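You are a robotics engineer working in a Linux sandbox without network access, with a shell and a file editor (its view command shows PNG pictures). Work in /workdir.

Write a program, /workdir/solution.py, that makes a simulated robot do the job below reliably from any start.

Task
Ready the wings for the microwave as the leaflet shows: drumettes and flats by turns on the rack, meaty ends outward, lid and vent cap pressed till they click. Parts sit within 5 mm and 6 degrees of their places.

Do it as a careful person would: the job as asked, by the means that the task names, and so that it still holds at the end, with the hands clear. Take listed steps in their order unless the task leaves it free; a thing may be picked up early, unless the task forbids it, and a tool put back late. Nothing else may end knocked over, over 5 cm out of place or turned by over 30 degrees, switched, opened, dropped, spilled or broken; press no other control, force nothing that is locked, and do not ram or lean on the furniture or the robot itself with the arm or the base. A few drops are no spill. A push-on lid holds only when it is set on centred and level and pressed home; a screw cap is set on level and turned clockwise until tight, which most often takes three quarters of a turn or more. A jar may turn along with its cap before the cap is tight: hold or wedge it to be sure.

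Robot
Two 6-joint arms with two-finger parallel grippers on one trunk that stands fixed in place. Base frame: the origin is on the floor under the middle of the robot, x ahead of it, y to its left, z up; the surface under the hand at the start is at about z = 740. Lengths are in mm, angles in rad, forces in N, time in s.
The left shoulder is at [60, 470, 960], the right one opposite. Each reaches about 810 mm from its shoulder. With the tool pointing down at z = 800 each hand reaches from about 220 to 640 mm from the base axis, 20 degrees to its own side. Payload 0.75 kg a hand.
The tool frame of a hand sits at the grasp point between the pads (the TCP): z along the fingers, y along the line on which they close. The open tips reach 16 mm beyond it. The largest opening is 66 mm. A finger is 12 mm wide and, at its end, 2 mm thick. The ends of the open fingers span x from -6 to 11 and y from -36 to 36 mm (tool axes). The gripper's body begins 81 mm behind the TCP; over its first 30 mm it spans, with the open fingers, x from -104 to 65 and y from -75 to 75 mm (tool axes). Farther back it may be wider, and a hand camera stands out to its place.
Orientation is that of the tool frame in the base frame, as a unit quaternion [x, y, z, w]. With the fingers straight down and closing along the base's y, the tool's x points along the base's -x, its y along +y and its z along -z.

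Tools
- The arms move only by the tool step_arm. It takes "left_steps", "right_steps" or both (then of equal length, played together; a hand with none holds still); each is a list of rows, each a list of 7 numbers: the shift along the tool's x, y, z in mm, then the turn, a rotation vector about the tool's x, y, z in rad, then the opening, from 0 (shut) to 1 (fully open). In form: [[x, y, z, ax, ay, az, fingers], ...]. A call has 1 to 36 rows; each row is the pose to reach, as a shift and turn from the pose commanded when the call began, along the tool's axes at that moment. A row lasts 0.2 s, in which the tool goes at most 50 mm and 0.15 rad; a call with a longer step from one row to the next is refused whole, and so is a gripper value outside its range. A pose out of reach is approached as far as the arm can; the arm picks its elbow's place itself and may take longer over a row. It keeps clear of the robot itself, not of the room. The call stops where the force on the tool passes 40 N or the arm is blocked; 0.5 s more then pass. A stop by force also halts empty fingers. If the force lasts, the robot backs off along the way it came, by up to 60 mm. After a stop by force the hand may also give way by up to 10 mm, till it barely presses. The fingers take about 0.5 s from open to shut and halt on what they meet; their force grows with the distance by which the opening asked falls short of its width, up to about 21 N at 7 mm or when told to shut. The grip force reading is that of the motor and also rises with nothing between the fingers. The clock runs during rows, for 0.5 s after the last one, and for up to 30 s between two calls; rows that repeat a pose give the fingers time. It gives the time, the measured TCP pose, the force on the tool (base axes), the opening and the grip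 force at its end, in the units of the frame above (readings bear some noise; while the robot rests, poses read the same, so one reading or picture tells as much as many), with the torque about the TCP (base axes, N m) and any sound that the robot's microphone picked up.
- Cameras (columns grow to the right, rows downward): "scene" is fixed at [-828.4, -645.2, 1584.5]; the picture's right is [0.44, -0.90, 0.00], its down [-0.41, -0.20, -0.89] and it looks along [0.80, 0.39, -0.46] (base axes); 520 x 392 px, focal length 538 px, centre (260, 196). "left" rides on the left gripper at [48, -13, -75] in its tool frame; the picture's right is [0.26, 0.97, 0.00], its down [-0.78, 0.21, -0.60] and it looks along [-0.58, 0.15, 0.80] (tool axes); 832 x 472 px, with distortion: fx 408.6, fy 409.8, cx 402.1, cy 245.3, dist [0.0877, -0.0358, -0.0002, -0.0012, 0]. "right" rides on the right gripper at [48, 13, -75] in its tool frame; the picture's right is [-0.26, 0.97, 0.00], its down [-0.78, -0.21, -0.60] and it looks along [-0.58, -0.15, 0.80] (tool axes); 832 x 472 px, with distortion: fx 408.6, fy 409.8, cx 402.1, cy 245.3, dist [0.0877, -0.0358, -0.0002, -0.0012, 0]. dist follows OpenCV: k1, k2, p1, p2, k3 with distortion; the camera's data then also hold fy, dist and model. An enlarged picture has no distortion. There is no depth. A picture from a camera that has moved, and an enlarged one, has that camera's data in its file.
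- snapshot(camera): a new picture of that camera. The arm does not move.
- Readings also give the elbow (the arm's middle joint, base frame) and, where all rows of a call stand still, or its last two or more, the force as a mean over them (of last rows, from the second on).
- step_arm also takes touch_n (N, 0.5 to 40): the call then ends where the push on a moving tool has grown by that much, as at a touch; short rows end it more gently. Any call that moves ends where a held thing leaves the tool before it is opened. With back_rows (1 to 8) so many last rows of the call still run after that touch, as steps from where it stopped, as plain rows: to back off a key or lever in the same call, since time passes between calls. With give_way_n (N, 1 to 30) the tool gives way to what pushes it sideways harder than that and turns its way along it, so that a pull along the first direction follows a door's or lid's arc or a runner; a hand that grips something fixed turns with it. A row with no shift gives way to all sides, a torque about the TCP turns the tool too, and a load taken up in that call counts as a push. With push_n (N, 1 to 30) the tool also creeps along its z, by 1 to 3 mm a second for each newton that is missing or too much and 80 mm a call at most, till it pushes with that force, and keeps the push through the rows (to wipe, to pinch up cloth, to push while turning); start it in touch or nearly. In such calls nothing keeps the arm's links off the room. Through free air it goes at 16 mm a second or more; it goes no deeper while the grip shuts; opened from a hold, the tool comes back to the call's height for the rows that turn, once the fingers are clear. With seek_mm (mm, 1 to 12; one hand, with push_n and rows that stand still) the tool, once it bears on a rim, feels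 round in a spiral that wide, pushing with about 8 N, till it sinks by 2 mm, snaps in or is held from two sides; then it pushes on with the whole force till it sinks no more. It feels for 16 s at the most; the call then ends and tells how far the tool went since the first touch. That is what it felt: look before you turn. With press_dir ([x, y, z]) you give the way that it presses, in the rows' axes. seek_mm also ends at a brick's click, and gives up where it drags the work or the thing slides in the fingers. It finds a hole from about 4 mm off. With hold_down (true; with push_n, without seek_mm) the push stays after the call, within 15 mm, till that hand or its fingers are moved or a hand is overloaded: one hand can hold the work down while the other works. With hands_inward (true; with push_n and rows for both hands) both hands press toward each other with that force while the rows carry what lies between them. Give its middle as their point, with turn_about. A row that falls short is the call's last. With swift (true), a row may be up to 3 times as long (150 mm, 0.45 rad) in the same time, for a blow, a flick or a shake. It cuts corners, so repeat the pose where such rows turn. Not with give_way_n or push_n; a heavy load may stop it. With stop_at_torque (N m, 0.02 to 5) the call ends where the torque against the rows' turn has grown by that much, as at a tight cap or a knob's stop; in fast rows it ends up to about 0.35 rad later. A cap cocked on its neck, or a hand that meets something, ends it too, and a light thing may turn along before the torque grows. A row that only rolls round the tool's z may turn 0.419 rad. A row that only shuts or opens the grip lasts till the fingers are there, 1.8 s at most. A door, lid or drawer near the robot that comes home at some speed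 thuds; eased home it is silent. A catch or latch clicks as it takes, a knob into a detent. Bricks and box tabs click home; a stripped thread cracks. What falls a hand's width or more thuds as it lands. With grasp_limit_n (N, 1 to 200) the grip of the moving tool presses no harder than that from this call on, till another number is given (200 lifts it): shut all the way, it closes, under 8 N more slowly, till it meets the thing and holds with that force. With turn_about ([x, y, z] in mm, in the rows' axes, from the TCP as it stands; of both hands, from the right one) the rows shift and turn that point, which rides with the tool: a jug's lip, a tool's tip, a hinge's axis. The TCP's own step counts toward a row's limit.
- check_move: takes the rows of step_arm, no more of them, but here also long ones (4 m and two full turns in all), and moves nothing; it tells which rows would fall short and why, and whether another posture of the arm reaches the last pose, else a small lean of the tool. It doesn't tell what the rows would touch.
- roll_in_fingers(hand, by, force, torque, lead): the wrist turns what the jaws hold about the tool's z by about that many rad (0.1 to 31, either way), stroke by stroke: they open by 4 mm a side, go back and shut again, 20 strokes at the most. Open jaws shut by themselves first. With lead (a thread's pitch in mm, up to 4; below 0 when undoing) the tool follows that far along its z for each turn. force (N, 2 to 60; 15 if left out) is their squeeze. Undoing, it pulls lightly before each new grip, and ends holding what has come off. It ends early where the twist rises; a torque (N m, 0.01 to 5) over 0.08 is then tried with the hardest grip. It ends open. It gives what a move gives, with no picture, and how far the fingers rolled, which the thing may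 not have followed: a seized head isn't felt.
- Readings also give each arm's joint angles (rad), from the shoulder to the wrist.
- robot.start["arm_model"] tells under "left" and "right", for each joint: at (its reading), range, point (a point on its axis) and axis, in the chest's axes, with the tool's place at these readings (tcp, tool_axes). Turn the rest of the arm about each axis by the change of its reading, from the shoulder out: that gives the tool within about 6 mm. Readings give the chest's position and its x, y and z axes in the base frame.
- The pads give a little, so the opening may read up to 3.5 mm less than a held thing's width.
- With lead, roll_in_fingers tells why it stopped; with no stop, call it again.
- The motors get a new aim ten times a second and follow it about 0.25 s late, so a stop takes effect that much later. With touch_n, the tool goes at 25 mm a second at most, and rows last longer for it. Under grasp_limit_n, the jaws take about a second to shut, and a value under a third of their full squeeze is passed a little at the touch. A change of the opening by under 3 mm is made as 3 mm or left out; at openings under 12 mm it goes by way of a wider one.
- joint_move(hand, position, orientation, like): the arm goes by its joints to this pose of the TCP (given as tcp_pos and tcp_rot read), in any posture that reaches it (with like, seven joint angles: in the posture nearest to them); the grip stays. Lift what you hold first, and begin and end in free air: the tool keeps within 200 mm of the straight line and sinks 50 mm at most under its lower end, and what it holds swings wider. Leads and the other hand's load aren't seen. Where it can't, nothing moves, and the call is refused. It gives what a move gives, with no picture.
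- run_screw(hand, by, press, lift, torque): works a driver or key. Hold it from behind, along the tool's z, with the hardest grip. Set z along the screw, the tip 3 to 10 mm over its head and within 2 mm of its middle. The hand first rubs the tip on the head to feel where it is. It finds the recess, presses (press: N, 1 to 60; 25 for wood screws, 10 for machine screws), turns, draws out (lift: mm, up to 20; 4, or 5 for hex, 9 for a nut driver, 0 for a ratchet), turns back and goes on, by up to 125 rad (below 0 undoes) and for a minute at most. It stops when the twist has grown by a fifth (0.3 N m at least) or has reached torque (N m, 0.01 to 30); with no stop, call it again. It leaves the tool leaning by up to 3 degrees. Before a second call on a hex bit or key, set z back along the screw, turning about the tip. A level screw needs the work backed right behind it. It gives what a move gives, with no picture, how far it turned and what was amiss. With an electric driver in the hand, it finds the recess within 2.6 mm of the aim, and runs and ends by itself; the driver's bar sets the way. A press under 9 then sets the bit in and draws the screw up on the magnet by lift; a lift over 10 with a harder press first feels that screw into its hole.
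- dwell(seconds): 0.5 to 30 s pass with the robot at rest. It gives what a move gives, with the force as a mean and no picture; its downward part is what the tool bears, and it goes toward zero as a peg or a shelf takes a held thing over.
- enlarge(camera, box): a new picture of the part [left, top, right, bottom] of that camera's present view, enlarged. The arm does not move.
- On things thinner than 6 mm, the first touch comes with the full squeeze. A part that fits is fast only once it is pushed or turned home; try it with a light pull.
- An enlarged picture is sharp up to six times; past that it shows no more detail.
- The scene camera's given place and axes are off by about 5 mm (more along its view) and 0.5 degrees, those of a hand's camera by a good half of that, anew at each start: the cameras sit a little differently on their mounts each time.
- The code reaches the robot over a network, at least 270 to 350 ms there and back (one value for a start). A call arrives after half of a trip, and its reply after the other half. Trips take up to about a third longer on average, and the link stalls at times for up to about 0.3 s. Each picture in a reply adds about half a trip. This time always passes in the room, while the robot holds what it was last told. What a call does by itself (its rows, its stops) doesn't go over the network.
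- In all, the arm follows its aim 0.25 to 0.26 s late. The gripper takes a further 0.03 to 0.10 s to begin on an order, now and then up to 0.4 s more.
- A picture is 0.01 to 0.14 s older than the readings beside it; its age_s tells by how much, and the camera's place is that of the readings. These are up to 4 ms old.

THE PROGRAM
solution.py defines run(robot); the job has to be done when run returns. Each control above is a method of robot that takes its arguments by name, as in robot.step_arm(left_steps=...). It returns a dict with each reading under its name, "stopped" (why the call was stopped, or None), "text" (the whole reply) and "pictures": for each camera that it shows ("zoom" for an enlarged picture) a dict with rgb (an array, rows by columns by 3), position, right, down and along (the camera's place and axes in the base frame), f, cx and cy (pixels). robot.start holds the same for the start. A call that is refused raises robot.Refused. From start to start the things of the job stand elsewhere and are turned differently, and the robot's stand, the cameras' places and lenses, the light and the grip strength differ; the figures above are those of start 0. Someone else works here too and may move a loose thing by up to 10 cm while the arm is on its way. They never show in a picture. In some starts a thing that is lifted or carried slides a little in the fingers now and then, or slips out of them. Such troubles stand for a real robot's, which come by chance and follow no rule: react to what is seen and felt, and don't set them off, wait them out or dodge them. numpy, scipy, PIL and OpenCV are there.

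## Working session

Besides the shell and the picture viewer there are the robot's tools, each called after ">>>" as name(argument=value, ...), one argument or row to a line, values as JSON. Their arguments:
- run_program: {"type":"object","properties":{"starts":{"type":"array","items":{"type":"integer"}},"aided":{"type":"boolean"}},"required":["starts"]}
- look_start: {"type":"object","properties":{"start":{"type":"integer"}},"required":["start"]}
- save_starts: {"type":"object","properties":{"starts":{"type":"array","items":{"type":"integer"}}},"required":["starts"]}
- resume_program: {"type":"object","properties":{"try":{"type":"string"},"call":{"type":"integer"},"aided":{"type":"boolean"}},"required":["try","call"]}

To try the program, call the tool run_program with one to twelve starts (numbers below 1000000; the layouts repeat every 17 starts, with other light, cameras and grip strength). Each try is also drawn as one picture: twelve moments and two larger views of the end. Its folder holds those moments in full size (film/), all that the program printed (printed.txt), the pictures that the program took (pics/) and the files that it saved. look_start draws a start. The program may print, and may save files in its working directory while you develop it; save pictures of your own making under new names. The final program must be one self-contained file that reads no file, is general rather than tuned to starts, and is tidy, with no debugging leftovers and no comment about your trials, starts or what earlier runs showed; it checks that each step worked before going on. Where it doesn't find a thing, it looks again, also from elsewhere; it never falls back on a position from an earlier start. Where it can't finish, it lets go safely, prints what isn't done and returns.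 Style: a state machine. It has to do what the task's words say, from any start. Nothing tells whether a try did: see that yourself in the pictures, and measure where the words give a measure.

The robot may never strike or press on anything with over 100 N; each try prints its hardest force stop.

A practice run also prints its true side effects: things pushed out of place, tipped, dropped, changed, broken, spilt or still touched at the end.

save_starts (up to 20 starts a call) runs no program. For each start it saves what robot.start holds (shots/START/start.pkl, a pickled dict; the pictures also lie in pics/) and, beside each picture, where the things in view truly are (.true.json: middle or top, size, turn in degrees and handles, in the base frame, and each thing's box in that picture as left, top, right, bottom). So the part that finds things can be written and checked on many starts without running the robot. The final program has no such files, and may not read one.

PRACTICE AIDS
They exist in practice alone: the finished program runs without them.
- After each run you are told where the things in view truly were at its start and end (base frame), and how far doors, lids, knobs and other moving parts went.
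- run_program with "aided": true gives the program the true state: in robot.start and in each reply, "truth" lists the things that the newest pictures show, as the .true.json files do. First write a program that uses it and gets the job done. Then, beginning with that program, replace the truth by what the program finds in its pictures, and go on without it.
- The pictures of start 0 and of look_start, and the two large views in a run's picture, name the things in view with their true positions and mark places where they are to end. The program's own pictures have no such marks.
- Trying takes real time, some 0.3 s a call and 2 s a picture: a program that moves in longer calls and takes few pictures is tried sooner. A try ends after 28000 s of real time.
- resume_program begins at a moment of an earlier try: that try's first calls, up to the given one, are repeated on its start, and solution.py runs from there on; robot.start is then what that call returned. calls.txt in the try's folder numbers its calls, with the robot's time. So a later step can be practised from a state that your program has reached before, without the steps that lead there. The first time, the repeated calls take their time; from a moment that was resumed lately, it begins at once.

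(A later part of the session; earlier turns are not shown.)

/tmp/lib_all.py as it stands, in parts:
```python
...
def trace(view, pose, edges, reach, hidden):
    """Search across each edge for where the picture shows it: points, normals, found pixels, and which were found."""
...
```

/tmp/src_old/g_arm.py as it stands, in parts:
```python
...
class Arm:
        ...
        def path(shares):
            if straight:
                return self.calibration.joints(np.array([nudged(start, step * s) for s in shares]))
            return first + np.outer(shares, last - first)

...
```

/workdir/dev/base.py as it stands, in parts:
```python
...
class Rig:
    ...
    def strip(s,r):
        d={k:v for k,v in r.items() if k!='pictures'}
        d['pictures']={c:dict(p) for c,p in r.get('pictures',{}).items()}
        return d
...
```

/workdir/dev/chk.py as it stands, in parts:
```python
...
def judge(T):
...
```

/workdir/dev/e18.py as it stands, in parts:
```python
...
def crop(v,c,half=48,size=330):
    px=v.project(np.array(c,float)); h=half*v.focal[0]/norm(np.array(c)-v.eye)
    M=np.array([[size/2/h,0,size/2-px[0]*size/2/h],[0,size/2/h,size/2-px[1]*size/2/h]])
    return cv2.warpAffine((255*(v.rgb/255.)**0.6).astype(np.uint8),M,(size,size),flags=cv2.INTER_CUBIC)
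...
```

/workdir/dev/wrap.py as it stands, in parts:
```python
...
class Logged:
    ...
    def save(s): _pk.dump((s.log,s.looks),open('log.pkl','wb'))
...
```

>>> run_program(
  starts=[100,101,102,103,104,105,106,107,108,109,110,111],
)

```text
start 100: the program ran to its end; ended at 1807 s after 781 calls; force stops 0; side effects: none; picture: runs/048_start100/film.png
truly, at the start (base frame, mm): round baking dish middle [466.0, -8.0, 755.0], turned -176.0 degrees; crisping rack middle [670.0, 279.0, 752.0], turned -92.0 degrees; barbecue drumette middle [348.0, 417.0, 762.0], turned 9.0 degrees; honey wing flat middle [446.0, 361.0, 760.0], turned 2.0 degrees; barbecue drumette middle [363.0, 226.0, 762.0], turned -177.0 degrees; honey wing flat middle [451.0, 297.0, 760.0], turned 7.0 degrees; barbecue drumette middle [352.0, 353.0, 762.0], turned -172.0 degrees; honey wing flat middle [441.0, 425.0, 760.0], turned 0.0 degrees; barbecue drumette middle [359.0, 289.0, 762.0], turned 10.0 degrees; honey wing flat middle [458.0, 233.0, 760.0], turned -179.0 degrees; sauce pot middle [399.0, -234.0, 764.0], turned -155.0 degrees; splash cover middle [595.0, -345.0, 787.0], turned -89.0 degrees; sauce pot lid middle [420.0, -342.0, 751.0], turned 178.0 degrees; vent cap middle [355.0, -459.0, 748.0], turned 43.0 degrees; wing pan middle [402.0, 325.0, 747.0], turned -85.0 degrees
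truly, at the end (base frame, mm): round baking dish middle [412.0, -42.0, 755.0], turned -175.0 degrees; crisping rack middle [408.0, -42.0, 757.0], turned -92.0 degrees; barbecue drumette middle [483.0, -46.0, 767.0], turned 180.0 degrees; honey wing flat middle [356.0, -90.0, 765.0], turned 45.0 degrees; barbecue drumette middle [409.0, 30.0, 767.0], turned -90.0 degrees; honey wing flat middle [359.0, 11.0, 765.0], turned -46.0 degrees; barbecue drumette middle [335.0, -40.0, 767.0], turned -1.0 degrees; honey wing flat middle [457.0, -95.0, 765.0], turned 134.0 degrees; barbecue drumette middle [406.0, -115.0, 767.0], turned 89.0 degrees; honey wing flat middle [461.0, 8.0, 765.0], turned -135.0 degrees; sauce pot middle [408.0, -43.0, 773.0], turned -156.0 degrees; splash cover middle [411.0, -42.0, 809.0], turned -89.0 degrees; sauce pot lid middle [408.0, -43.0, 802.0], turned 177.0 degrees; vent cap middle [411.0, -42.0, 854.0], turned 34.0 degrees; wing pan middle [402.0, 325.0, 747.0], turned -85.0 degrees
The wings are ready for the microwave.

start 101: the program ran to its end; ended at 1543 s after 671 calls; force stops 0; side effects: none; picture: runs/048_start101/film.png
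truly, at the start (base frame, mm): round baking dish middle [540.0, -3.0, 755.0], turned -85.0 degrees; crisping rack middle [558.0, 290.0, 752.0], turned -90.0 degrees; honey wing flat middle [369.0, 353.0, 760.0], turned -7.0 degrees; barbecue drumette middle [266.0, 233.0, 762.0], turned 174.0 degrees; honey wing flat middle [364.0, 290.0, 760.0], turned -2.0 degrees; barbecue drumette middle [275.0, 361.0, 762.0], turned 179.0 degrees; honey wing flat middle [374.0, 417.0, 760.0], turned -9.0 degrees; barbecue drumette middle [272.0, 296.0, 762.0], turned 1.0 degrees; honey wing flat middle [360.0, 225.0, 760.0], turned 172.0 degrees; sauce pot middle [465.0, -217.0, 764.0], turned 105.0 degrees; splash cover middle [550.0, -419.0, 787.0], turned -100.0 degrees; sauce pot lid middle [344.0, -90.0, 751.0], turned 134.0 degrees; vent cap middle [304.0, -299.0, 748.0], turned 19.0 degrees; wing pan middle [320.0, 325.0, 747.0], turned -94.0 degrees
truly, at the end (base frame, mm): round baking dish middle [374.0, 10.0, 755.0], turned -85.0 degrees; crisping rack middle [376.0, 10.0, 757.0], turned -87.0 degrees; barbecue drumette middle [447.0, 12.0, 767.0], turned -176.0 degrees; honey wing flat middle [424.0, 63.0, 765.0], turned -131.0 degrees; barbecue drumette middle [304.0, 5.0, 767.0], turned 4.0 degrees; honey wing flat middle [323.0, 57.0, 765.0], turned -41.0 degrees; barbecue drumette middle [371.0, 80.0, 767.0], turned -86.0 degrees; honey wing flat middle [327.0, -44.0, 765.0], turned 49.0 degrees; barbecue drumette middle [379.0, -62.0, 767.0], turned 94.0 degrees; honey wing flat middle [429.0, -39.0, 765.0], turned 139.0 degrees; sauce pot middle [376.0, 9.0, 773.0], turned 153.0 degrees; splash cover middle [374.0, 11.0, 809.0], turned -100.0 degrees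; sauce pot lid middle [376.0, 9.0, 802.0], turned 133.0 degrees; vent cap middle [374.0, 11.0, 854.0], turned 98.0 degrees; wing pan middle [320.0, 325.0, 747.0], turned -94.0 degrees
The wings are ready for the microwave.

start 102: the program ran to its end; ended at 1803 s after 804 calls; force stops 0; side effects: none; picture: runs/048_start102/film.png
truly, at the start (base frame, mm): round baking dish middle [565.0, 3.0, 755.0], turned -2.0 degrees; crisping rack middle [681.0, 302.0, 752.0], turned -73.0 degrees; barbecue drumette middle [367.0, 396.0, 762.0], turned 4.0 degrees; honey wing flat middle [460.0, 332.0, 760.0], turned -3.0 degrees; barbecue drumette middle [365.0, 204.0, 762.0], turned 178.0 degrees; honey wing flat middle [460.0, 268.0, 760.0], turned 2.0 degrees; barbecue drumette middle [365.0, 332.0, 762.0], turned -177.0 degrees; honey wing flat middle [460.0, 396.0, 760.0], turned -5.0 degrees; barbecue drumette middle [367.0, 268.0, 762.0], turned 5.0 degrees; honey wing flat middle [461.0, 204.0, 760.0], turned 176.0 degrees; sauce pot middle [330.0, 114.0, 764.0], turned -52.0 degrees; splash cover middle [507.0, -311.0, 787.0], turned -84.0 degrees; sauce pot lid middle [307.0, -293.0, 751.0], turned 78.0 degrees; vent cap middle [322.0, -386.0, 748.0], turned -169.0 degrees; wing pan middle [413.0, 300.0, 747.0], turned -90.0 degrees
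truly, at the end (base frame, mm): round baking dish middle [418.0, -37.0, 755.0], turned -3.0 degrees; crisping rack middle [416.0, -38.0, 757.0], turned -74.0 degrees; barbecue drumette middle [435.0, -109.0, 767.0], turned 107.0 degrees; honey wing flat middle [382.0, -99.0, 765.0], turned 63.0 degrees; barbecue drumette middle [395.0, 32.0, 767.0], turned -72.0 degrees; honey wing flat middle [449.0, 25.0, 765.0], turned -118.0 degrees; barbecue drumette middle [347.0, -57.0, 767.0], turned 17.0 degrees; honey wing flat middle [478.0, -74.0, 765.0], turned 152.0 degrees; barbecue drumette middle [485.0, -19.0, 767.0], turned -163.0 degrees; honey wing flat middle [353.0, -4.0, 765.0], turned -28.0 degrees; sauce pot middle [416.0, -38.0, 773.0], turned -53.0 degrees; splash cover middle [418.0, -37.0, 809.0], turned -85.0 degrees; sauce pot lid middle [416.0, -38.0, 802.0], turned 77.0 degrees; vent cap middle [418.0, -37.0, 854.0], turned -169.0 degrees; wing pan middle [413.0, 300.0, 747.0], turned -90.0 degrees
The wings are ready for the microwave.

start 103: the program ran to its end; ended at 1727 s after 760 calls; force stops 0; side effects: none; picture: runs/048_start103/film.png
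truly, at the start (base frame, mm): round baking dish middle [499.0, -101.0, 755.0], turned 89.0 degrees; crisping rack middle [647.0, 197.0, 752.0], turned -84.0 degrees; barbecue drumette middle [329.0, 309.0, 762.0], turned 0.0 degrees; honey wing flat middle [417.0, 240.0, 760.0], turned -7.0 degrees; barbecue drumette middle [315.0, 118.0, 762.0], turned 174.0 degrees; honey wing flat middle [413.0, 176.0, 760.0], turned -2.0 degrees; barbecue drumette middle [323.0, 246.0, 762.0], turned 179.0 degrees; honey wing flat middle [421.0, 304.0, 760.0], turned -9.0 degrees; barbecue drumette middle [320.0, 182.0, 762.0], turned 1.0 degrees; honey wing flat middle [410.0, 112.0, 760.0], turned 172.0 degrees; sauce pot middle [397.0, -297.0, 764.0], turned -137.0 degrees; splash cover middle [551.0, -533.0, 787.0], turned -106.0 degrees; sauce pot lid middle [317.0, -384.0, 751.0], turned 16.0 degrees; vent cap middle [309.0, -544.0, 748.0], turned 123.0 degrees; wing pan middle [369.0, 211.0, 747.0], turned -94.0 degrees
truly, at the end (base frame, mm): round baking dish middle [364.0, -62.0, 755.0], turned 88.0 degrees; crisping rack middle [363.0, -63.0, 757.0], turned -84.0 degrees; barbecue drumette middle [435.0, -57.0, 767.0], turned -174.0 degrees; honey wing flat middle [316.0, -117.0, 765.0], turned 52.0 degrees; barbecue drumette middle [355.0, 9.0, 767.0], turned -83.0 degrees; honey wing flat middle [306.0, -18.0, 765.0], turned -38.0 degrees; barbecue drumette middle [291.0, -68.0, 767.0], turned 7.0 degrees; honey wing flat middle [418.0, -109.0, 765.0], turned 142.0 degrees; barbecue drumette middle [370.0, -136.0, 767.0], turned 96.0 degrees; honey wing flat middle [408.0, -7.0, 765.0], turned -128.0 degrees; sauce pot middle [363.0, -64.0, 773.0], turned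 -138.0 degrees; splash cover middle [364.0, -64.0, 809.0], turned -106.0 degrees; sauce pot lid middle [363.0, -64.0, 802.0], turned 16.0 degrees; vent cap middle [364.0, -64.0, 854.0], turned -23.0 degrees; wing pan middle [369.0, 211.0, 747.0], turned -94.0 degrees
The wings are ready for the microwave.

start 104: the program ran to its end; ended at 2769 s after 1176 calls; force stops 0; side effects: none; picture: runs/048_start104/film.png
truly, at the start (base frame, mm): round baking dish middle [399.0, -95.0, 755.0], turned -180.0 degrees; crisping rack middle [627.0, 172.0, 752.0], turned -83.0 degrees; barbecue drumette middle [313.0, 295.0, 762.0], turned -2.0 degrees; honey wing flat middle [399.0, 222.0, 760.0], turned -9.0 degrees; barbecue drumette middle [292.0, 105.0, 762.0], turned 172.0 degrees; honey wing flat middle [393.0, 158.0, 760.0], turned -4.0 degrees; barbecue drumette middle [306.0, 232.0, 762.0], turned 177.0 degrees; honey wing flat middle [406.0, 286.0, 760.0], turned -11.0 degrees; barbecue drumette middle [300.0, 168.0, 762.0], turned -1.0 degrees; honey wing flat middle [387.0, 94.0, 760.0], turned 170.0 degrees; sauce pot middle [394.0, -284.0, 764.0], turned -22.0 degrees; splash cover middle [615.0, -439.0, 787.0], turned 3.0 degrees; sauce pot lid middle [418.0, -414.0, 751.0], turned 90.0 degrees; vent cap middle [363.0, -536.0, 748.0], turned -4.0 degrees; wing pan middle [350.0, 195.0, 747.0], turned -96.0 degrees
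truly, at the end (base frame, mm): round baking dish middle [399.0, -95.0, 755.0], turned -180.0 degrees; crisping rack middle [399.0, -93.0, 757.0], turned -123.0 degrees; barbecue drumette middle [360.0, -153.0, 767.0], turned 58.0 degrees; honey wing flat middle [469.0, -78.0, 765.0], turned -166.0 degrees; barbecue drumette middle [340.0, -53.0, 767.0], turned -33.0 degrees; honey wing flat middle [330.0, -104.0, 765.0], turned 13.0 degrees; barbecue drumette middle [439.0, -33.0, 767.0], turned -123.0 degrees; honey wing flat middle [415.0, -165.0, 765.0], turned 104.0 degrees; barbecue drumette middle [459.0, -132.0, 767.0], turned 147.0 degrees; honey wing flat middle [383.0, -21.0, 765.0], turned -77.0 degrees; sauce pot middle [399.0, -92.0, 773.0], turned -22.0 degrees; splash cover middle [401.0, -96.0, 809.0], turned 3.0 degrees; sauce pot lid middle [399.0, -92.0, 802.0], turned 87.0 degrees; wing pan middle [350.0, 195.0, 747.0], turned -96.0 degrees
drumettes on the rack: the right arm stopped: stopped in row 5 (right hand): the held thing left the tool; the commanded pose is now the measured one
drumettes on the rack: the right arm stopped: stopped in row 1 (right hand): the held thing left the tool; the commanded pose is now the measured one
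flats on the rack: the right arm stopped: stopped in row 7 (right hand): the held thing left the tool; the commanded pose is now the measured one
The wings are ready for the microwave.

start 105: the program ran to its end; ended at 1548 s after 698 calls; force stops 0; side effects: none; picture: runs/048_start105/film.png
truly, at the start (base frame, mm): round baking dish middle [411.0, -75.0, 755.0], turned -83.0 degrees; crisping rack middle [614.0, 288.0, 752.0], turned -106.0 degrees; barbecue drumette middle [302.0, 386.0, 762.0], turned 4.0 degrees; honey wing flat middle [395.0, 322.0, 760.0], turned -3.0 degrees; barbecue drumette middle [300.0, 194.0, 762.0], turned 178.0 degrees; honey wing flat middle [395.0, 257.0, 760.0], turned 2.0 degrees; barbecue drumette middle [301.0, 322.0, 762.0], turned -177.0 degrees; honey wing flat middle [395.0, 386.0, 760.0], turned -5.0 degrees; barbecue drumette middle [302.0, 258.0, 762.0], turned 5.0 degrees; honey wing flat middle [395.0, 193.0, 760.0], turned 176.0 degrees; sauce pot middle [316.0, -270.0, 764.0], turned 87.0 degrees; splash cover middle [512.0, -486.0, 787.0], turned 11.0 degrees; sauce pot lid middle [418.0, -282.0, 751.0], turned 101.0 degrees; vent cap middle [285.0, -447.0, 748.0], turned 38.0 degrees; wing pan middle [348.0, 290.0, 747.0], turned -90.0 degrees
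truly, at the end (base frame, mm): round baking dish middle [365.0, -3.0, 755.0], turned -84.0 degrees; crisping rack middle [363.0, -5.0, 757.0], turned -106.0 degrees; barbecue drumette middle [433.0, -27.0, 767.0], turned 166.0 degrees; honey wing flat middle [301.0, -41.0, 765.0], turned 30.0 degrees; barbecue drumette middle [294.0, 16.0, 767.0], turned -16.0 degrees; honey wing flat middle [328.0, 56.0, 765.0], turned -59.0 degrees; barbecue drumette middle [383.0, 64.0, 767.0], turned -105.0 degrees; honey wing flat middle [424.0, 30.0, 765.0], turned -150.0 degrees; barbecue drumette middle [345.0, -73.0, 767.0], turned 75.0 degrees; honey wing flat middle [397.0, -67.0, 765.0], turned 119.0 degrees; sauce pot middle [363.0, -6.0, 773.0], turned 87.0 degrees; splash cover middle [365.0, -5.0, 809.0], turned 11.0 degrees; sauce pot lid middle [363.0, -6.0, 802.0], turned 101.0 degrees; vent cap middle [365.0, -5.0, 854.0], turned -36.0 degrees; wing pan middle [348.0, 290.0, 747.0], turned -90.0 degrees
The wings are ready for the microwave.

start 106: the program ran to its end; ended at 1410 s after 621 calls; force stops 0; side effects: none; picture: runs/048_start106/film.png
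truly, at the start (base frame, mm): round baking dish middle [468.0, -33.0, 755.0], turned -86.0 degrees; crisping rack middle [660.0, 337.0, 752.0], turned 174.0 degrees; barbecue drumette middle [354.0, 357.0, 762.0], turned 1.0 degrees; honey wing flat middle [444.0, 289.0, 760.0], turned -6.0 degrees; barbecue drumette middle [344.0, 166.0, 762.0], turned 175.0 degrees; honey wing flat middle [441.0, 225.0, 760.0], turned -1.0 degrees; barbecue drumette middle [350.0, 293.0, 762.0], turned -180.0 degrees; honey wing flat middle [447.0, 353.0, 760.0], turned -8.0 degrees; barbecue drumette middle [348.0, 229.0, 762.0], turned 2.0 degrees; honey wing flat middle [439.0, 161.0, 760.0], turned 173.0 degrees; sauce pot middle [314.0, -216.0, 764.0], turned 14.0 degrees; splash cover middle [531.0, -391.0, 787.0], turned -3.0 degrees; sauce pot lid middle [322.0, -349.0, 751.0], turned 33.0 degrees; vent cap middle [341.0, -454.0, 748.0], turned -87.0 degrees; wing pan middle [396.0, 259.0, 747.0], turned -93.0 degrees
truly, at the end (base frame, mm): round baking dish middle [361.0, -14.0, 755.0], turned -81.0 degrees; crisping rack middle [361.0, -13.0, 757.0], turned 173.0 degrees; barbecue drumette middle [432.0, -23.0, 767.0], turned 175.0 degrees; honey wing flat middle [418.0, 30.0, 765.0], turned -140.0 degrees; barbecue drumette middle [354.0, -85.0, 767.0], turned 84.0 degrees; honey wing flat middle [318.0, 43.0, 765.0], turned -51.0 degrees; barbecue drumette middle [369.0, 57.0, 767.0], turned -96.0 degrees; honey wing flat middle [305.0, -58.0, 765.0], turned 39.0 degrees; barbecue drumette middle [290.0, -6.0, 767.0], turned -5.0 degrees; honey wing flat middle [405.0, -67.0, 765.0], turned 130.0 degrees; sauce pot middle [361.0, -13.0, 773.0], turned 14.0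 degrees; splash cover middle [362.0, -13.0, 809.0], turned -3.0 degrees; sauce pot lid middle [361.0, -13.0, 802.0], turned 34.0 degrees; vent cap middle [362.0, -13.0, 854.0], turned 82.0 degrees; wing pan middle [396.0, 259.0, 747.0], turned -93.0 degrees
The wings are ready for the microwave.

start 107: the program ran to its end; ended at 2263 s after 1003 calls; force stops 0; side effects: none; picture: runs/048_start107/film.png
truly, at the start (base frame, mm): round baking dish middle [547.0, 30.0, 755.0], turned 74.0 degrees; crisping rack middle [708.0, 340.0, 752.0], turned -90.0 degrees; barbecue drumette middle [425.0, 435.0, 762.0], turned 4.0 degrees; honey wing flat middle [518.0, 371.0, 760.0], turned -3.0 degrees; barbecue drumette middle [424.0, 243.0, 762.0], turned 178.0 degrees; honey wing flat middle [518.0, 307.0, 760.0], turned 2.0 degrees; barbecue drumette middle [423.0, 371.0, 762.0], turned -177.0 degrees; honey wing flat middle [517.0, 435.0, 760.0], turned -5.0 degrees; barbecue drumette middle [425.0, 307.0, 762.0], turned 5.0 degrees; honey wing flat middle [519.0, 243.0, 760.0], turned 176.0 degrees; sauce pot middle [383.0, -174.0, 764.0], turned -66.0 degrees; splash cover middle [615.0, -302.0, 787.0], turned 108.0 degrees; sauce pot lid middle [380.0, -359.0, 751.0], turned -117.0 degrees; vent cap middle [364.0, -446.0, 748.0], turned 69.0 degrees; wing pan middle [471.0, 339.0, 747.0], turned -90.0 degrees
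truly, at the end (base frame, mm): round baking dish middle [453.0, -40.0, 755.0], turned 73.0 degrees; crisping rack middle [454.0, -37.0, 757.0], turned -90.0 degrees; barbecue drumette middle [455.0, 35.0, 767.0], turned -88.0 degrees; honey wing flat middle [405.0, -86.0, 765.0], turned 45.0 degrees; barbecue drumette middle [383.0, -38.0, 767.0], turned 1.0 degrees; honey wing flat middle [506.0, 13.0, 765.0], turned -135.0 degrees; barbecue drumette middle [527.0, -38.0, 767.0], turned -180.0 degrees; honey wing flat middle [505.0, -85.0, 765.0], turned 135.0 degrees; barbecue drumette middle [455.0, -107.0, 767.0], turned 91.0 degrees; honey wing flat middle [404.0, 14.0, 765.0], turned -44.0 degrees; sauce pot middle [454.0, -37.0, 773.0], turned -66.0 degrees; splash cover middle [454.0, -40.0, 809.0], turned 108.0 degrees; sauce pot lid middle [454.0, -37.0, 802.0], turned -40.0 degrees; vent cap middle [454.0, -40.0, 854.0], turned 169.0 degrees; wing pan middle [471.0, 339.0, 747.0], turned -90.0 degrees
The wings are ready for the microwave.

start 108: the program ran to its end; ended at 2118 s after 903 calls; force stops 0; side effects: none; picture: runs/048_start108/film.png
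truly, at the start (base frame, mm): round baking dish middle [583.0, -77.0, 755.0], turned -75.0 degrees; crisping rack middle [688.0, 242.0, 752.0], turned -73.0 degrees; barbecue drumette middle [374.0, 356.0, 762.0], turned 1.0 degrees; honey wing flat middle [464.0, 288.0, 760.0], turned -6.0 degrees; barbecue drumette middle [365.0, 165.0, 762.0], turned 175.0 degrees; honey wing flat middle [462.0, 224.0, 760.0], turned -1.0 degrees; barbecue drumette middle [370.0, 292.0, 762.0], turned -180.0 degrees; honey wing flat middle [467.0, 352.0, 760.0], turned -8.0 degrees; barbecue drumette middle [369.0, 228.0, 762.0], turned 2.0 degrees; honey wing flat middle [460.0, 160.0, 760.0], turned 173.0 degrees; sauce pot middle [332.0, -544.0, 764.0], turned -23.0 degrees; splash cover middle [582.0, -423.0, 787.0], turned 177.0 degrees; sauce pot lid middle [372.0, -129.0, 751.0], turned 31.0 degrees; vent cap middle [361.0, -443.0, 748.0], turned -80.0 degrees; wing pan middle [417.0, 258.0, 747.0], turned -93.0 degrees
truly, at the end (base frame, mm): round baking dish middle [420.0, -38.0, 755.0], turned -76.0 degrees; crisping rack middle [421.0, -36.0, 757.0], turned -75.0 degrees; barbecue drumette middle [438.0, -108.0, 767.0], turned 106.0 degrees; honey wing flat middle [385.0, -99.0, 765.0], turned 59.0 degrees; barbecue drumette middle [402.0, 33.0, 767.0], turned -74.0 degrees; honey wing flat middle [455.0, 26.0, 765.0], turned -119.0 degrees; barbecue drumette middle [352.0, -53.0, 767.0], turned 14.0 degrees; honey wing flat middle [482.0, -72.0, 765.0], turned 150.0 degrees; barbecue drumette middle [492.0, -20.0, 767.0], turned -163.0 degrees; honey wing flat middle [359.0, 0.0, 765.0], turned -29.0 degrees; sauce pot middle [421.0, -36.0, 773.0], turned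 -72.0 degrees; splash cover middle [422.0, -39.0, 809.0], turned 177.0 degrees; sauce pot lid middle [421.0, -36.0, 802.0], turned 27.0 degrees; vent cap middle [422.0, -39.0, 854.0], turned -80.0 degrees; wing pan middle [417.0, 258.0, 747.0], turned -93.0 degrees
flats on the rack: the flat is no longer where it was
The wings are ready for the microwave.

start 109: the program ran to its end; ended at 1436 s after 646 calls; force stops 0; side effects: none; picture: runs/048_start109/film.png
truly, at the start (base frame, mm): round baking dish middle [406.0, -82.0, 755.0], turned 89.0 degrees; crisping rack middle [676.0, 185.0, 752.0], turned -81.0 degrees; barbecue drumette middle [298.0, 330.0, 762.0], turned 7.0 degrees; honey wing flat middle [394.0, 272.0, 760.0], turned 0.0 degrees; barbecue drumette middle [307.0, 139.0, 762.0], turned -179.0 degrees; honey wing flat middle [397.0, 208.0, 760.0], turned 5.0 degrees; barbecue drumette middle [300.0, 267.0, 762.0], turned -174.0 degrees; honey wing flat middle [390.0, 336.0, 760.0], turned -2.0 degrees; barbecue drumette middle [305.0, 202.0, 762.0], turned 8.0 degrees; honey wing flat middle [402.0, 144.0, 760.0], turned 179.0 degrees; sauce pot middle [283.0, -341.0, 764.0], turned -84.0 degrees; splash cover middle [569.0, -363.0, 787.0], turned -91.0 degrees; sauce pot lid middle [369.0, -341.0, 751.0], turned 59.0 degrees; vent cap middle [380.0, -440.0, 748.0], turned 57.0 degrees; wing pan middle [349.0, 237.0, 747.0], turned -87.0 degrees
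truly, at the end (base frame, mm): round baking dish middle [367.0, -38.0, 755.0], turned 88.0 degrees; crisping rack middle [366.0, -39.0, 757.0], turned -81.0 degrees; barbecue drumette middle [356.0, 33.0, 767.0], turned -81.0 degrees; honey wing flat middle [323.0, -96.0, 765.0], turned 55.0 degrees; barbecue drumette middle [296.0, -49.0, 767.0], turned 8.0 degrees; honey wing flat middle [409.0, 19.0, 765.0], turned -125.0 degrees; barbecue drumette middle [438.0, -28.0, 767.0], turned -171.0 degrees; honey wing flat middle [424.0, -82.0, 765.0], turned 145.0 degrees; barbecue drumette middle [375.0, -108.0, 767.0], turned 99.0 degrees; honey wing flat middle [309.0, 4.0, 765.0], turned -36.0 degrees; sauce pot middle [365.0, -39.0, 773.0], turned 73.0 degrees; splash cover middle [367.0, -38.0, 809.0], turned -90.0 degrees; sauce pot lid middle [365.0, -39.0, 802.0], turned 59.0 degrees; vent cap middle [367.0, -38.0, 854.0], turned 57.0 degrees; wing pan middle [349.0, 237.0, 747.0], turned -87.0 degrees
The wings are ready for the microwave.

start 110: the program ran to its end; ended at 1943 s after 855 calls; force stops 0; side effects: none; picture: runs/048_start110/film.png
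truly, at the start (base frame, mm): round baking dish middle [592.0, -114.0, 755.0], turned -164.0 degrees; crisping rack middle [734.0, 224.0, 752.0], turned 176.0 degrees; barbecue drumette middle [436.0, 350.0, 762.0], turned 5.0 degrees; honey wing flat middle [530.0, 287.0, 760.0], turned -2.0 degrees; barbecue drumette middle [438.0, 158.0, 762.0], turned 179.0 degrees; honey wing flat middle [531.0, 223.0, 760.0], turned 3.0 degrees; barbecue drumette middle [436.0, 286.0, 762.0], turned -176.0 degrees; honey wing flat middle [529.0, 351.0, 760.0], turned -4.0 degrees; barbecue drumette middle [438.0, 222.0, 762.0], turned 6.0 degrees; honey wing flat middle [533.0, 159.0, 760.0], turned 177.0 degrees; sauce pot middle [384.0, -172.0, 764.0], turned 144.0 degrees; splash cover middle [655.0, -467.0, 787.0], turned 11.0 degrees; sauce pot lid middle [433.0, -375.0, 751.0], turned 41.0 degrees; vent cap middle [410.0, -553.0, 748.0], turned -108.0 degrees; wing pan middle [484.0, 254.0, 747.0], turned -89.0 degrees
truly, at the end (base frame, mm): round baking dish middle [455.0, -75.0, 755.0], turned -168.0 degrees; crisping rack middle [453.0, -76.0, 757.0], turned 176.0 degrees; barbecue drumette middle [447.0, -146.0, 767.0], turned 86.0 degrees; honey wing flat middle [399.0, -122.0, 765.0], turned 42.0 degrees; barbecue drumette middle [459.0, -6.0, 767.0], turned -94.0 degrees; honey wing flat middle [507.0, -28.0, 765.0], turned -139.0 degrees; barbecue drumette middle [383.0, -70.0, 767.0], turned -3.0 degrees; honey wing flat middle [499.0, -131.0, 765.0], turned 132.0 degrees; barbecue drumette middle [525.0, -80.0, 767.0], turned 177.0 degrees; honey wing flat middle [408.0, -22.0, 765.0], turned -49.0 degrees; sauce pot middle [453.0, -75.0, 773.0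], turned 144.0 degrees; splash cover middle [455.0, -76.0, 809.0], turned 11.0 degrees; sauce pot lid middle [453.0, -75.0, 802.0], turned 41.0 degrees; vent cap middle [455.0, -76.0, 854.0], turned -108.0 degrees; wing pan middle [484.0, 254.0, 747.0], turned -89.0 degrees
The wings are ready for the microwave.

start 111: the program ran to its end; ended at 1436 s after 632 calls; force stops 0; side effects: none; picture: runs/048_start111/film.png
truly, at the start (base frame, mm): round baking dish middle [440.0, 10.0, 755.0], turned -86.0 degrees; crisping rack middle [666.0, 307.0, 752.0], turned -76.0 degrees; barbecue drumette middle [309.0, 432.0, 762.0], turned 9.0 degrees; honey wing flat middle [407.0, 376.0, 760.0], turned 2.0 degrees; barbecue drumette middle [323.0, 241.0, 762.0], turned -177.0 degrees; honey wing flat middle [412.0, 312.0, 760.0], turned 7.0 degrees; barbecue drumette middle [313.0, 369.0, 762.0], turned -172.0 degrees; honey wing flat middle [402.0, 440.0, 760.0], turned 0.0 degrees; barbecue drumette middle [320.0, 304.0, 762.0], turned 10.0 degrees; honey wing flat middle [418.0, 248.0, 760.0], turned -179.0 degrees; sauce pot middle [303.0, -173.0, 764.0], turned 60.0 degrees; splash cover middle [555.0, -359.0, 787.0], turned 91.0 degrees; sauce pot lid middle [374.0, -291.0, 751.0], turned 169.0 degrees; vent cap middle [350.0, -439.0, 748.0], turned -100.0 degrees; wing pan middle [363.0, 340.0, 747.0], turned -85.0 degrees
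truly, at the end (base frame, mm): round baking dish middle [378.0, 6.0, 755.0], turned -86.0 degrees; crisping rack middle [378.0, 6.0, 757.0], turned -76.0 degrees; barbecue drumette middle [394.0, -64.0, 767.0], turned 105.0 degrees; honey wing flat middle [415.0, 67.0, 765.0], turned -121.0 degrees; barbecue drumette middle [361.0, 75.0, 767.0], turned -75.0 degrees; honey wing flat middle [317.0, 43.0, 765.0], turned -29.0 degrees; barbecue drumette middle [308.0, -12.0, 767.0], turned 16.0 degrees; honey wing flat middle [340.0, -55.0, 765.0], turned 59.0 degrees; barbecue drumette middle [448.0, 22.0, 767.0], turned -164.0 degrees; honey wing flat middle [438.0, -30.0, 765.0], turned 150.0 degrees; sauce pot middle [377.0, 6.0, 773.0], turned 63.0 degrees; splash cover middle [378.0, 5.0, 809.0], turned 91.0 degrees; sauce pot lid middle [377.0, 6.0, 802.0], turned 171.0 degrees; wing pan middle [363.0, 340.0, 747.0], turned -85.0 degrees
sauce pot in the hub: the pot is no longer where it was
The wings are ready for the microwave.
```

View /workdir/runs/048_start104/film.png

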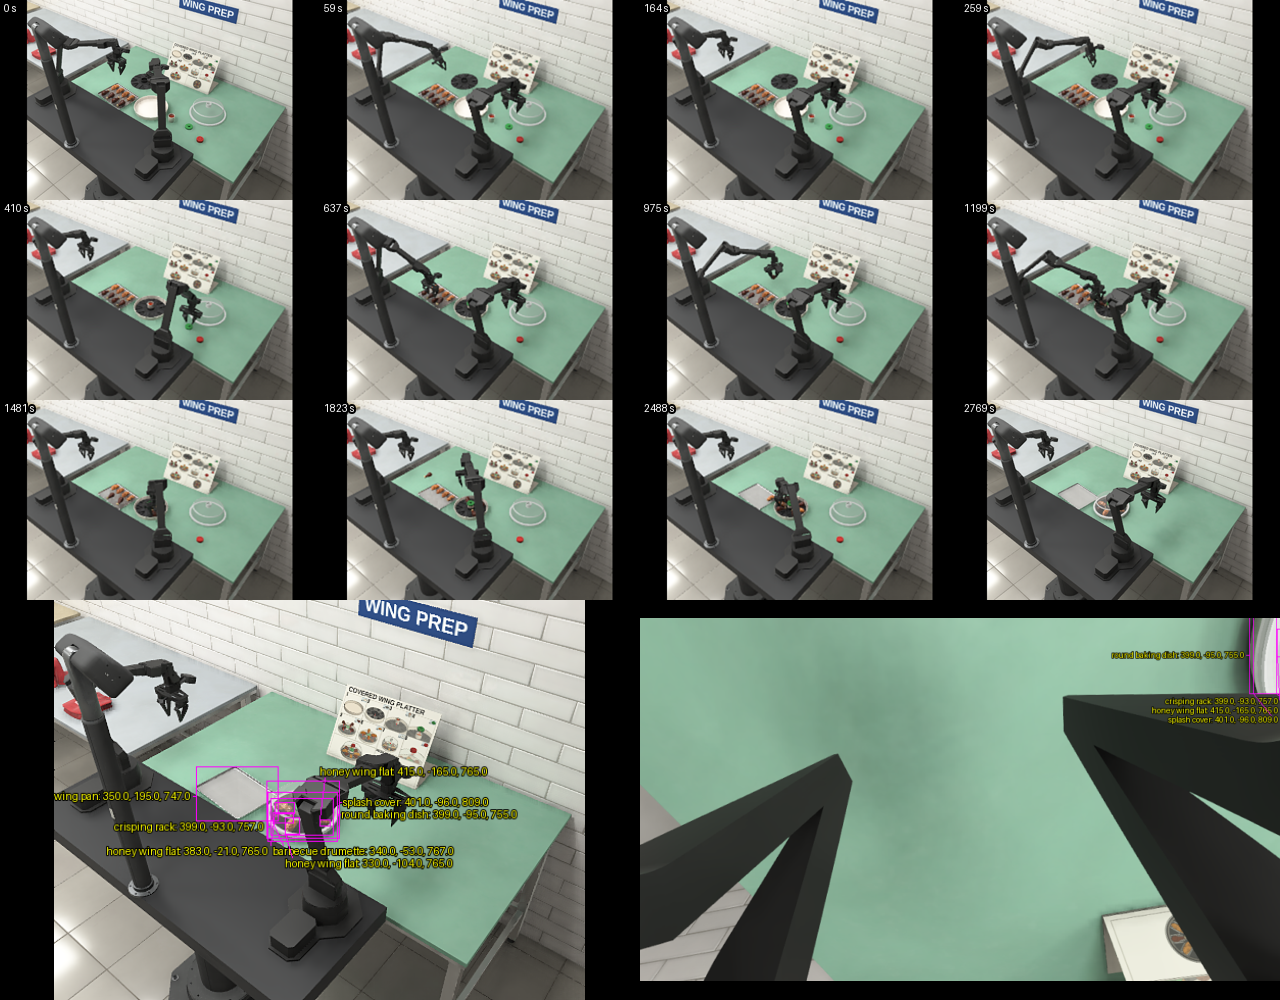

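```bash
cd /workdir; cat > dev/ends.py <<'EOF'
import sys,numpy as np
sys.path.insert(0,'/workdir/dev')
from chk import judge
# each line: start; dish x y; rack x y yaw; 8 x (kind x y z yaw); pot x y; cover x y; lid x y; cap x y
for line in sys.stdin:
    if not line.strip(): continue
    f=[p.split() for p in line.split(';')]; T=[]
    N={'D':'round baking dish','R':'crisping rack','b':'barbecue drumette','h':'honey wing flat','P':'sauce pot','C':'splash cover','L':'sauce pot lid','V':'vent cap'}
    for p in f[1:]:
        v=list(map(float,p[1:])); T.append(dict(name=N[p[0]],centre=v[:3],yaw=v[3] if len(v)>3 else 0))
    print(f[0][0],judge(T))
EOF
python3 dev/ends.py <<'EOF'
100;D 412 -42 755;R 408 -42 757 -92;b 483 -46 767 180;h 356 -90 765 45;b 409 30 767 -90;h 359 11 765 -46;b 335 -40 767 -1;h 457 -95 765 134;b 406 -115 767 89;h 461 8 765 -135;P 408 -43 773;C 411 -42 809;L 408 -43 802;V 411 -42 854
101;D 374 10 755;R 376 10 757 -87;b 447 12 767 -176;h 424 63 765 -131;b 304 5 767 4;h 323 57 765 -41;b 371 80 767 -86;h 327 -44 765 49;b 379 -62 767 94;h 429 -39 765 139;P 376 9 773;C 374 11 809;L 376 9 802;V 374 11 854
102;D 418 -37 755;R 416 -38 757 -74;b 435 -109 767 107;h 382 -99 765 63;b 395 32 767 -72;h 449 25 765 -118;b 347 -57 767 17;h 478 -74 765 152;b 485 -19 767 -163;h 353 -4 765 -28;P 416 -38 773;C 418 -37 809;L 416 -38 802;V 418 -37 854
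103;D 364 -62 755;R 363 -63 757 -84;b 435 -57 767 -174;h 316 -117 765 52;b 355 9 767 -83;h 306 -18 765 -38;b 291 -68 767 7;h 418 -109 765 142;b 370 -136 767 96;h 408 -7 765 -128;P 363 -64 773;C 364 -64 809;L 363 -64 802;V 364 -64 854
104;D 399 -95 755;R 399 -93 757 -123;b 360 -153 767 58;h 469 -78 765 -166;b 340 -53 767 -33;h 330 -104 765 13;b 439 -33 767 -123;h 415 -165 765 104;b 459 -132 767 147;h 383 -21 765 -77;P 399 -92 773;C 401 -96 809;L 399 -92 802
105;D 365 -3 755;R 363 -5 757 -106;b 433 -27 767 166;h 301 -41 765 30;b 294 16 767 -16;h 328 56 765 -59;b 383 64 767 -105;h 424 30 765 -150;b 345 -73 767 75;h 397 -67 765 119;P 363 -6 773;C 365 -5 809;L 363 -6 802;V 365 -5 854
106;D 361 -14 755;R 361 -13 757 173;b 432 -23 767 175;h 418 30 765 -140;b 354 -85 767 84;h 318 43 765 -51;b 369 57 767 -96;h 305 -58 765 39;b 290 -6 767 -5;h 405 -67 765 130;P 361 -13 773;C 362 -13 809;L 361 -13 802;V 362 -13 854
107;D 453 -40 755;R 454 -37 757 -90;b 455 35 767 -88;h 405 -86 765 45;b 383 -38 767 1;h 506 13 765 -135;b 527 -38 767 -180;h 505 -85 765 135;b 455 -107 767 91;h 404 14 765 -44;P 454 -37 773;C 454 -40 809;L 454 -37 802;V 454 -40 854
108;D 420 -38 755;R 421 -36 757 -75;b 438 -108 767 106;h 385 -99 765 59;b 402 33 767 -74;h 455 26 765 -119;b 352 -53 767 14;h 482 -72 765 150;b 492 -20 767 -163;h 359 0 765 -29;P 421 -36 773;C 422 -39 809;L 421 -36 802;V 422 -39 854
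109;D 367 -38 755;R 366 -39 757 -81;b 356 33 767 -81;h 323 -96 765 55;b 296 -49 767 8;h 409 19 765 -125;b 438 -28 767 -171;h 424 -82 765 145;b 375 -108 767 99;h 309 4 765 -36;P 365 -39 773;C 367 -38 809;L 365 -39 802;V 367 -38 854
110;D 455 -75 755;R 453 -76 757 176;b 447 -146 767 86;h 399 -122 765 42;b 459 -6 767 -94;h 507 -28 765 -139;b 383 -70 767 -3;h 499 -131 765 132;b 525 -80 767 177;h 408 -22 765 -49;P 453 -75 773;C 455 -76 809;L 453 -75 802;V 455 -76 854
111;D 378 6 755;R 378 6 757 -76;b 394 -64 767 105;h 415 67 765 -121;b 361 75 767 -75;h 317 43 765 -29;b 308 -12 767 16;h 340 -55 765 59;b 448 22 767 -164;h 438 -30 765 150;P 377 6 773;C 378 5 809;L 377 6 802
EOF
python3 - <<'EOF'
import glob
from PIL import Image
ims=[]
for s in (104,111,100):
    d='/workdir/runs/048_start%d'%s
    p=sorted(glob.glob(d+'/pics/*right.png'),key=lambda x:int(x.split('/')[-1].split('_')[0]))[-1]; print(p)
    f=sorted(glob.glob(d+'/film/*.png'))[-1]
    a=Image.open(p).convert('RGB'); b=Image.open(f).convert('RGB'); print(b.size)
    w,h=b.size; b=b.crop((int(w*.3),int(h*.3),int(w*.65),int(h*.65))).resize((626,472),Image.LANCZOS)
    im=Image.new('RGB',(832+626,472)); im.paste(a,(0,0)); im.paste(b,(832,0)); ims.append(im)
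o=Image.new('RGB',(1458,472*3))
for i,im in enumerate(ims): o.paste(im,(0,472*i))
o.save('/tmp/a.png')
EOF
```

```text
100 rack 4.0/z757 pot 1.0/z773 lid 0.0/z802 cover 1.0/z809 cap 0.0/z854 | bhbhbhbh 01234567 off 2.1 1.2 4.3 1.9 1.8 1.2 2.1 0.4 yaw 1 1 2 2 2 1 1 2 z 765,767
101 rack 2.0/z757 pot 1.0/z773 lid 0.0/z802 cover 1.0/z809 cap 0.0/z854 | bhbhbhbh 01234567 off 1.3 1.5 1.7 0.5 1.6 0.6 1.7 1.9 yaw 1 1 1 1 1 1 1 1 z 765,767
102 rack 2.2/z757 pot 0.0/z773 lid 0.0/z802 cover 0.0/z809 cap 0.0/z854 | bhbhbhbh 01234567 off 2.8 1.6 0.9 1.7 2.3 1.0 0.9 1.2 yaw 1 1 1 1 2 1 1 2 z 765,767
103 rack 1.4/z757 pot 1.0/z773 lid 0.0/z802 cover 2.0/z809 cap 0.0/z854 | bhbhbhbh 01234567 off 2.4 1.3 2.0 0.9 1.5 1.9 2.8 2.6 yaw 0 1 0 1 1 1 1 1 z 765,767
104 rack 2.0/z757 pot 1.0/z773 lid 0.0/z802 cover 2.2/z809 cap - | bhbhbhbh 01234567 off 0.6 2.8 0.6 0.6 1.4 2.8 1.4 3.8 yaw 1 2 0 2 0 1 0 1 z 765,767
105 rack 2.8/z757 pot 1.0/z773 lid 0.0/z802 cover 2.0/z809 cap 0.0/z854 | bhbhbhbh 01234567 off 1.6 0.4 3.0 1.2 0.9 1.2 1.6 1.6 yaw 1 0 2 1 1 2 0 1 z 765,767
106 rack 1.0/z757 pot 0.0/z773 lid 0.0/z802 cover 1.4/z809 cap 0.0/z854 | bhbhbhbh 01234567 off 1.7 1.3 2.3 2.0 1.4 1.3 0.8 0.7 yaw 2 1 1 2 2 2 1 1 z 765,767
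107 rack 3.2/z757 pot 0.0/z773 lid 0.0/z802 cover 1.0/z809 cap 0.0/z854 | bhbhbhbh 01234567 off 1.4 2.3 2.2 1.8 1.4 0.8 1.0 1.7 yaw 1 0 0 0 2 1 1 0 z 765,767
108 rack 2.2/z757 pot 0.0/z773 lid 0.0/z802 cover 2.2/z809 cap 0.0/z854 | bhbhbhbh 01234567 off 3.7 0.7 3.4 1.6 0.8 0.7 1.4 1.6 yaw 1 0 2 1 1 1 -1 -1 z 765,767
109 rack 1.4/z757 pot 1.0/z773 lid 0.0/z802 cover 0.0/z809 cap 0.0/z854 | bhbhbhbh 01234567 off 2.4 1.4 1.9 1.4 2.2 1.3 1.1 1.3 yaw 0 1 0 1 0 0 -1 1 z 765,767
110 rack 2.2/z757 pot 1.0/z773 lid 0.0/z802 cover 1.0/z809 cap 0.0/z854 | bhbhbhbh 01234567 off 1.3 0.7 1.3 1.5 1.5 1.5 1.3 1.6 yaw 1 1 0 1 1 0 0 0 z 765,767
111 rack 0.0/z757 pot 1.0/z773 lid 0.0/z802 cover 1.0/z809 cap - | bhbhbhbh 01234567 off 1.6 1.0 1.6 0.5 0.2 0.5 1.4 1.4 yaw 1 1 2 0 1 2 2 0 z 765,767
/workdir/runs/048_start104/pics/1246_right.png
(640, 400)
/workdir/runs/048_start111/pics/689_right.png
(640, 400)
/workdir/runs/048_start100/pics/842_right.png
(640, 400)
```

View /tmp/a.png

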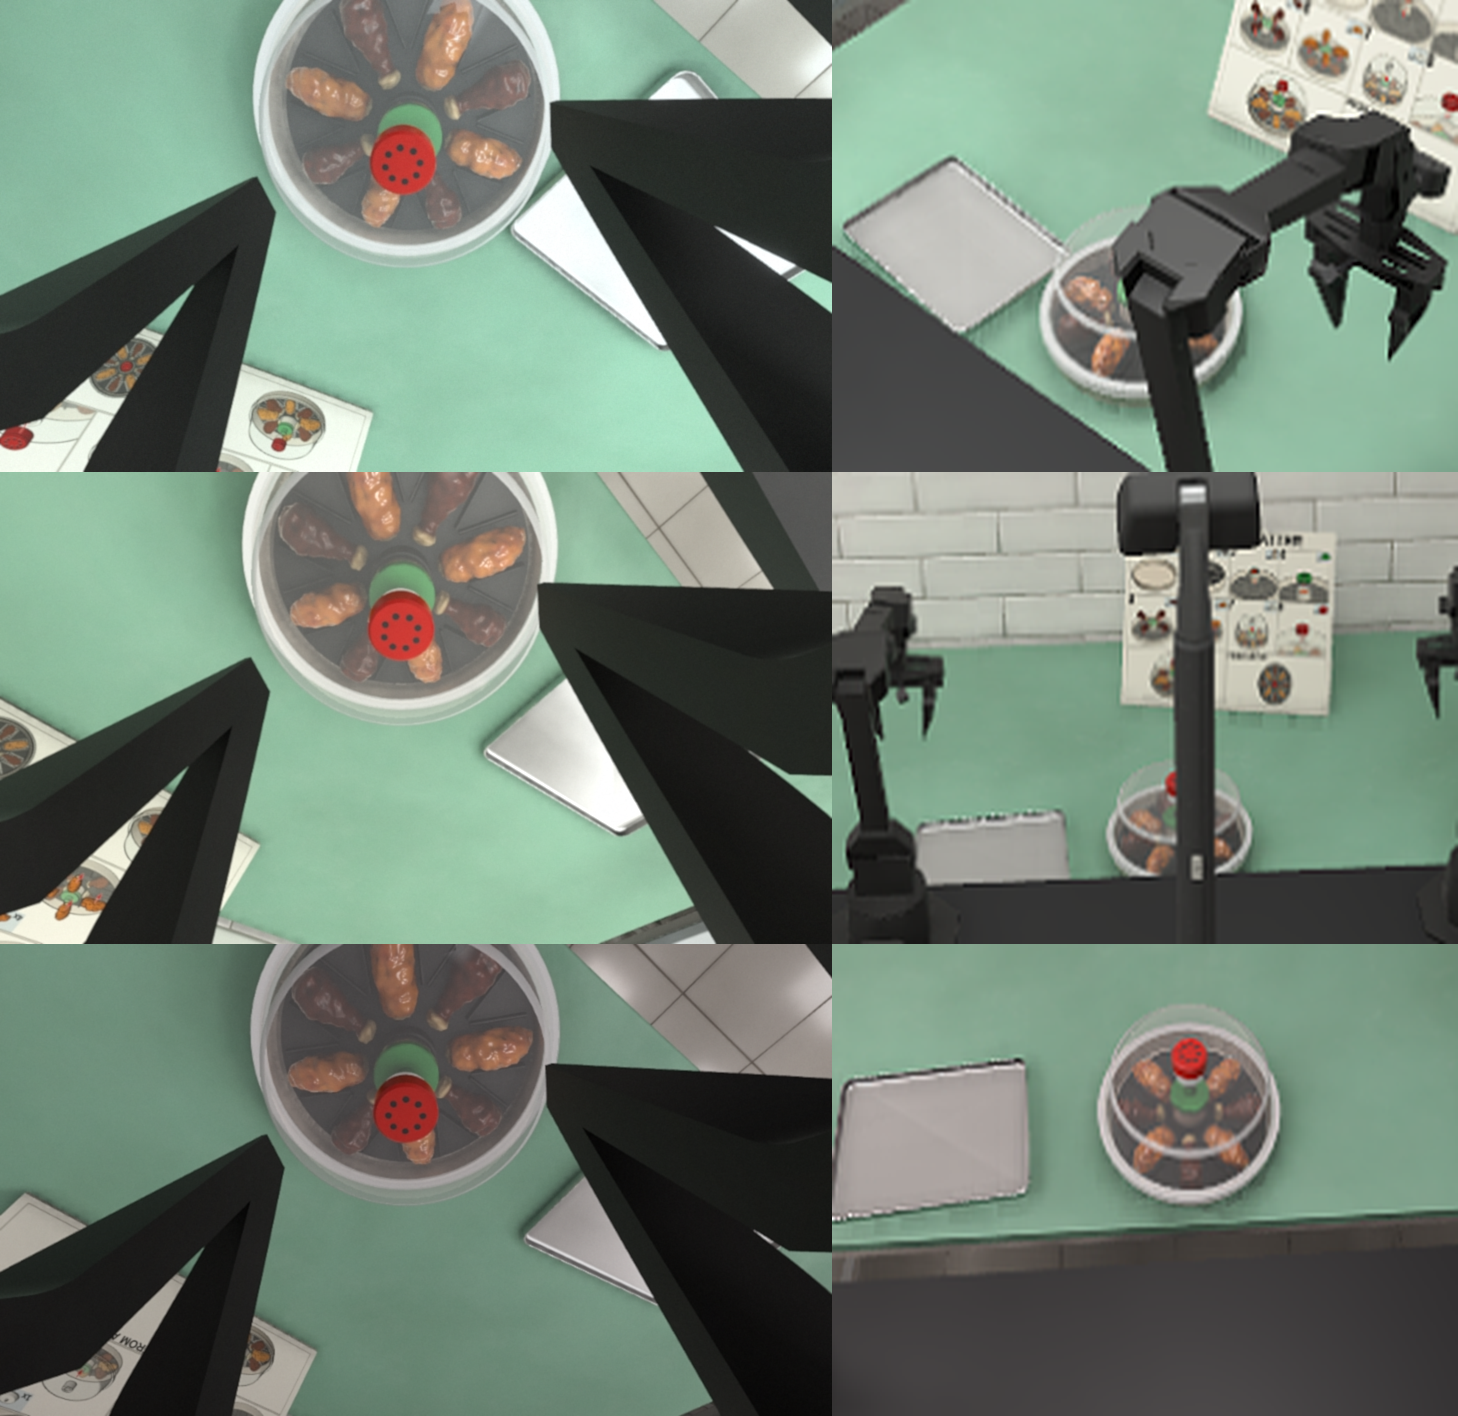

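```bash
cd /workdir; cat > dev/marg.py <<'EOF'
import pickle,glob,sys,numpy as np
np.set_printoptions(precision=2,suppress=True,linewidth=170)
E=[];RD=[];WD=[]
for d in sorted(glob.glob('/workdir/runs/0*')):
    n=int(d.split('/')[-1][:3])
    if n<int(sys.argv[1]) or not glob.glob(d+'/log.pkl') or not glob.glob(d+'/trace.txt'): continue
    pr=open(d+'/printed.txt').read()
    if 'are ready' not in pr: continue
    log,looks=pickle.load(open(d+'/log.pkl','rb'))
    wings=None; hist=[]
    for i,(nm,k,r) in enumerate(log):
        t=r.get('truth')
        if not t: continue
        g={x['name']:x for x in t}
        w=[x for x in t if 'wing flat' in x['name'] or 'drumette' in x['name']]
        if 'crisping rack' in g and 'round baking dish' in g:
            o=np.array(g['crisping rack']['centre'][:2])-g['round baking dish']['centre'][:2]
            if np.hypot(*o)<8 and g['crisping rack']['centre'][2]<758.5:
                if not hist or np.hypot(*(o-hist[-1][1]))>1.5: hist.append((i,o))
            if len(w)==8: wings,rack,dish=w,g['crisping rack'],g['round baking dish']
    if wings is None or not hist: continue
    es=[];ed=[]
    for t in wings:
        v=np.array(t['centre'][:2])-rack['centre'][:2]; k=round((np.degrees(np.arctan2(v[1],v[0]))-rack['yaw'])/45); a=np.radians(rack['yaw']+45*k)
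        u=np.array([np.cos(a),np.sin(a)]); es.append([t['name'][0]=='h',v@u,v@[-u[1],u[0]],(t['yaw']-np.degrees(a))%360-180])
        ed.append(np.hypot(*(np.array(t['centre'][:2])-dish['centre'][:2]-71*u)))
    es=np.array(es)
    if abs(es[:,1]-71).max()>20: continue
    E+=list(es); WD.append(max(ed))
    print(d[-11:],'max %.1f dishref %.1f'%(np.hypot(es[:,1]-71,es[:,2]).max(),max(ed)),' '.join('%d:(%d,%d)'%(i,*o) for i,o in hist))
E=np.array(E)
for k in (0,1): e=E[E[:,0]==k]; print(k,len(e),'mean',e[:,1:].mean(0),'sd',e[:,1:].std(0))
o=np.hypot(E[:,1]-71,E[:,2]); print([(t,int((o>t).sum())) for t in (2,2.5,3,3.5,4,4.5,5)],len(o)); print('dishref>5',(np.array(WD)>5).sum(),len(WD))
EOF
python3 dev/marg.py 33
```

```text
033_start35 max 2.3 dishref 5.5 171:(2,-3) 197:(1,0) 230:(2,-3) 278:(1,0) 464:(4,1)
033_start36 max 3.1 dishref 6.2 147:(2,2) 431:(2,4) 566:(4,2) 692:(3,-1)
033_start38 max 3.0 dishref 3.5 172:(0,2)
034_start37 max 1.5 dishref 3.5 179:(-1,1)
034_start40 max 3.3 dishref 4.3 261:(1,-1)
034_start44 max 2.2 dishref 3.6 168:(1,0)
034_start45 max 2.7 dishref 4.8 228:(-2,0) 488:(1,1) 668:(3,3)
040_start46 max 1.8 dishref 2.3 206:(1,0)
040_start48 max 2.2 dishref 4.6 216:(0,1) 304:(2,2)
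040_start49 max 2.1 dishref 6.1 321:(2,0) 358:(4,2)
040_start51 max 2.5 dishref 5.8 188:(-1,-1) 358:(-2,-3) 561:(0,-2) 579:(-1,-4)
047_start59 max 3.3 dishref 3.8 176:(0,-1)
047_start60 max 2.8 dishref 4.9 174:(1,0) 212:(2,2)
047_start61 max 2.0 dishref 4.0 181:(-2,1) 256:(-2,-1)
047_start62 max 2.3 dishref 5.5 202:(-2,1) 317:(-1,3)
047_start63 max 2.8 dishref 4.2 198:(-1,-1)
047_start64 max 1.7 dishref 2.4 172:(-1,-1)
0 68 mean [71.61  0.17  1.31] sd [1.1  1.09 1.24]
1 68 mean [71.3   0.05  1.21] sd [1.02 1.12 0.81]
[(2, 28), (2.5, 11), (3, 6), (3.5, 0), (4, 0), (4.5, 0), (5, 0)] 136
dishref>5 5 17
```

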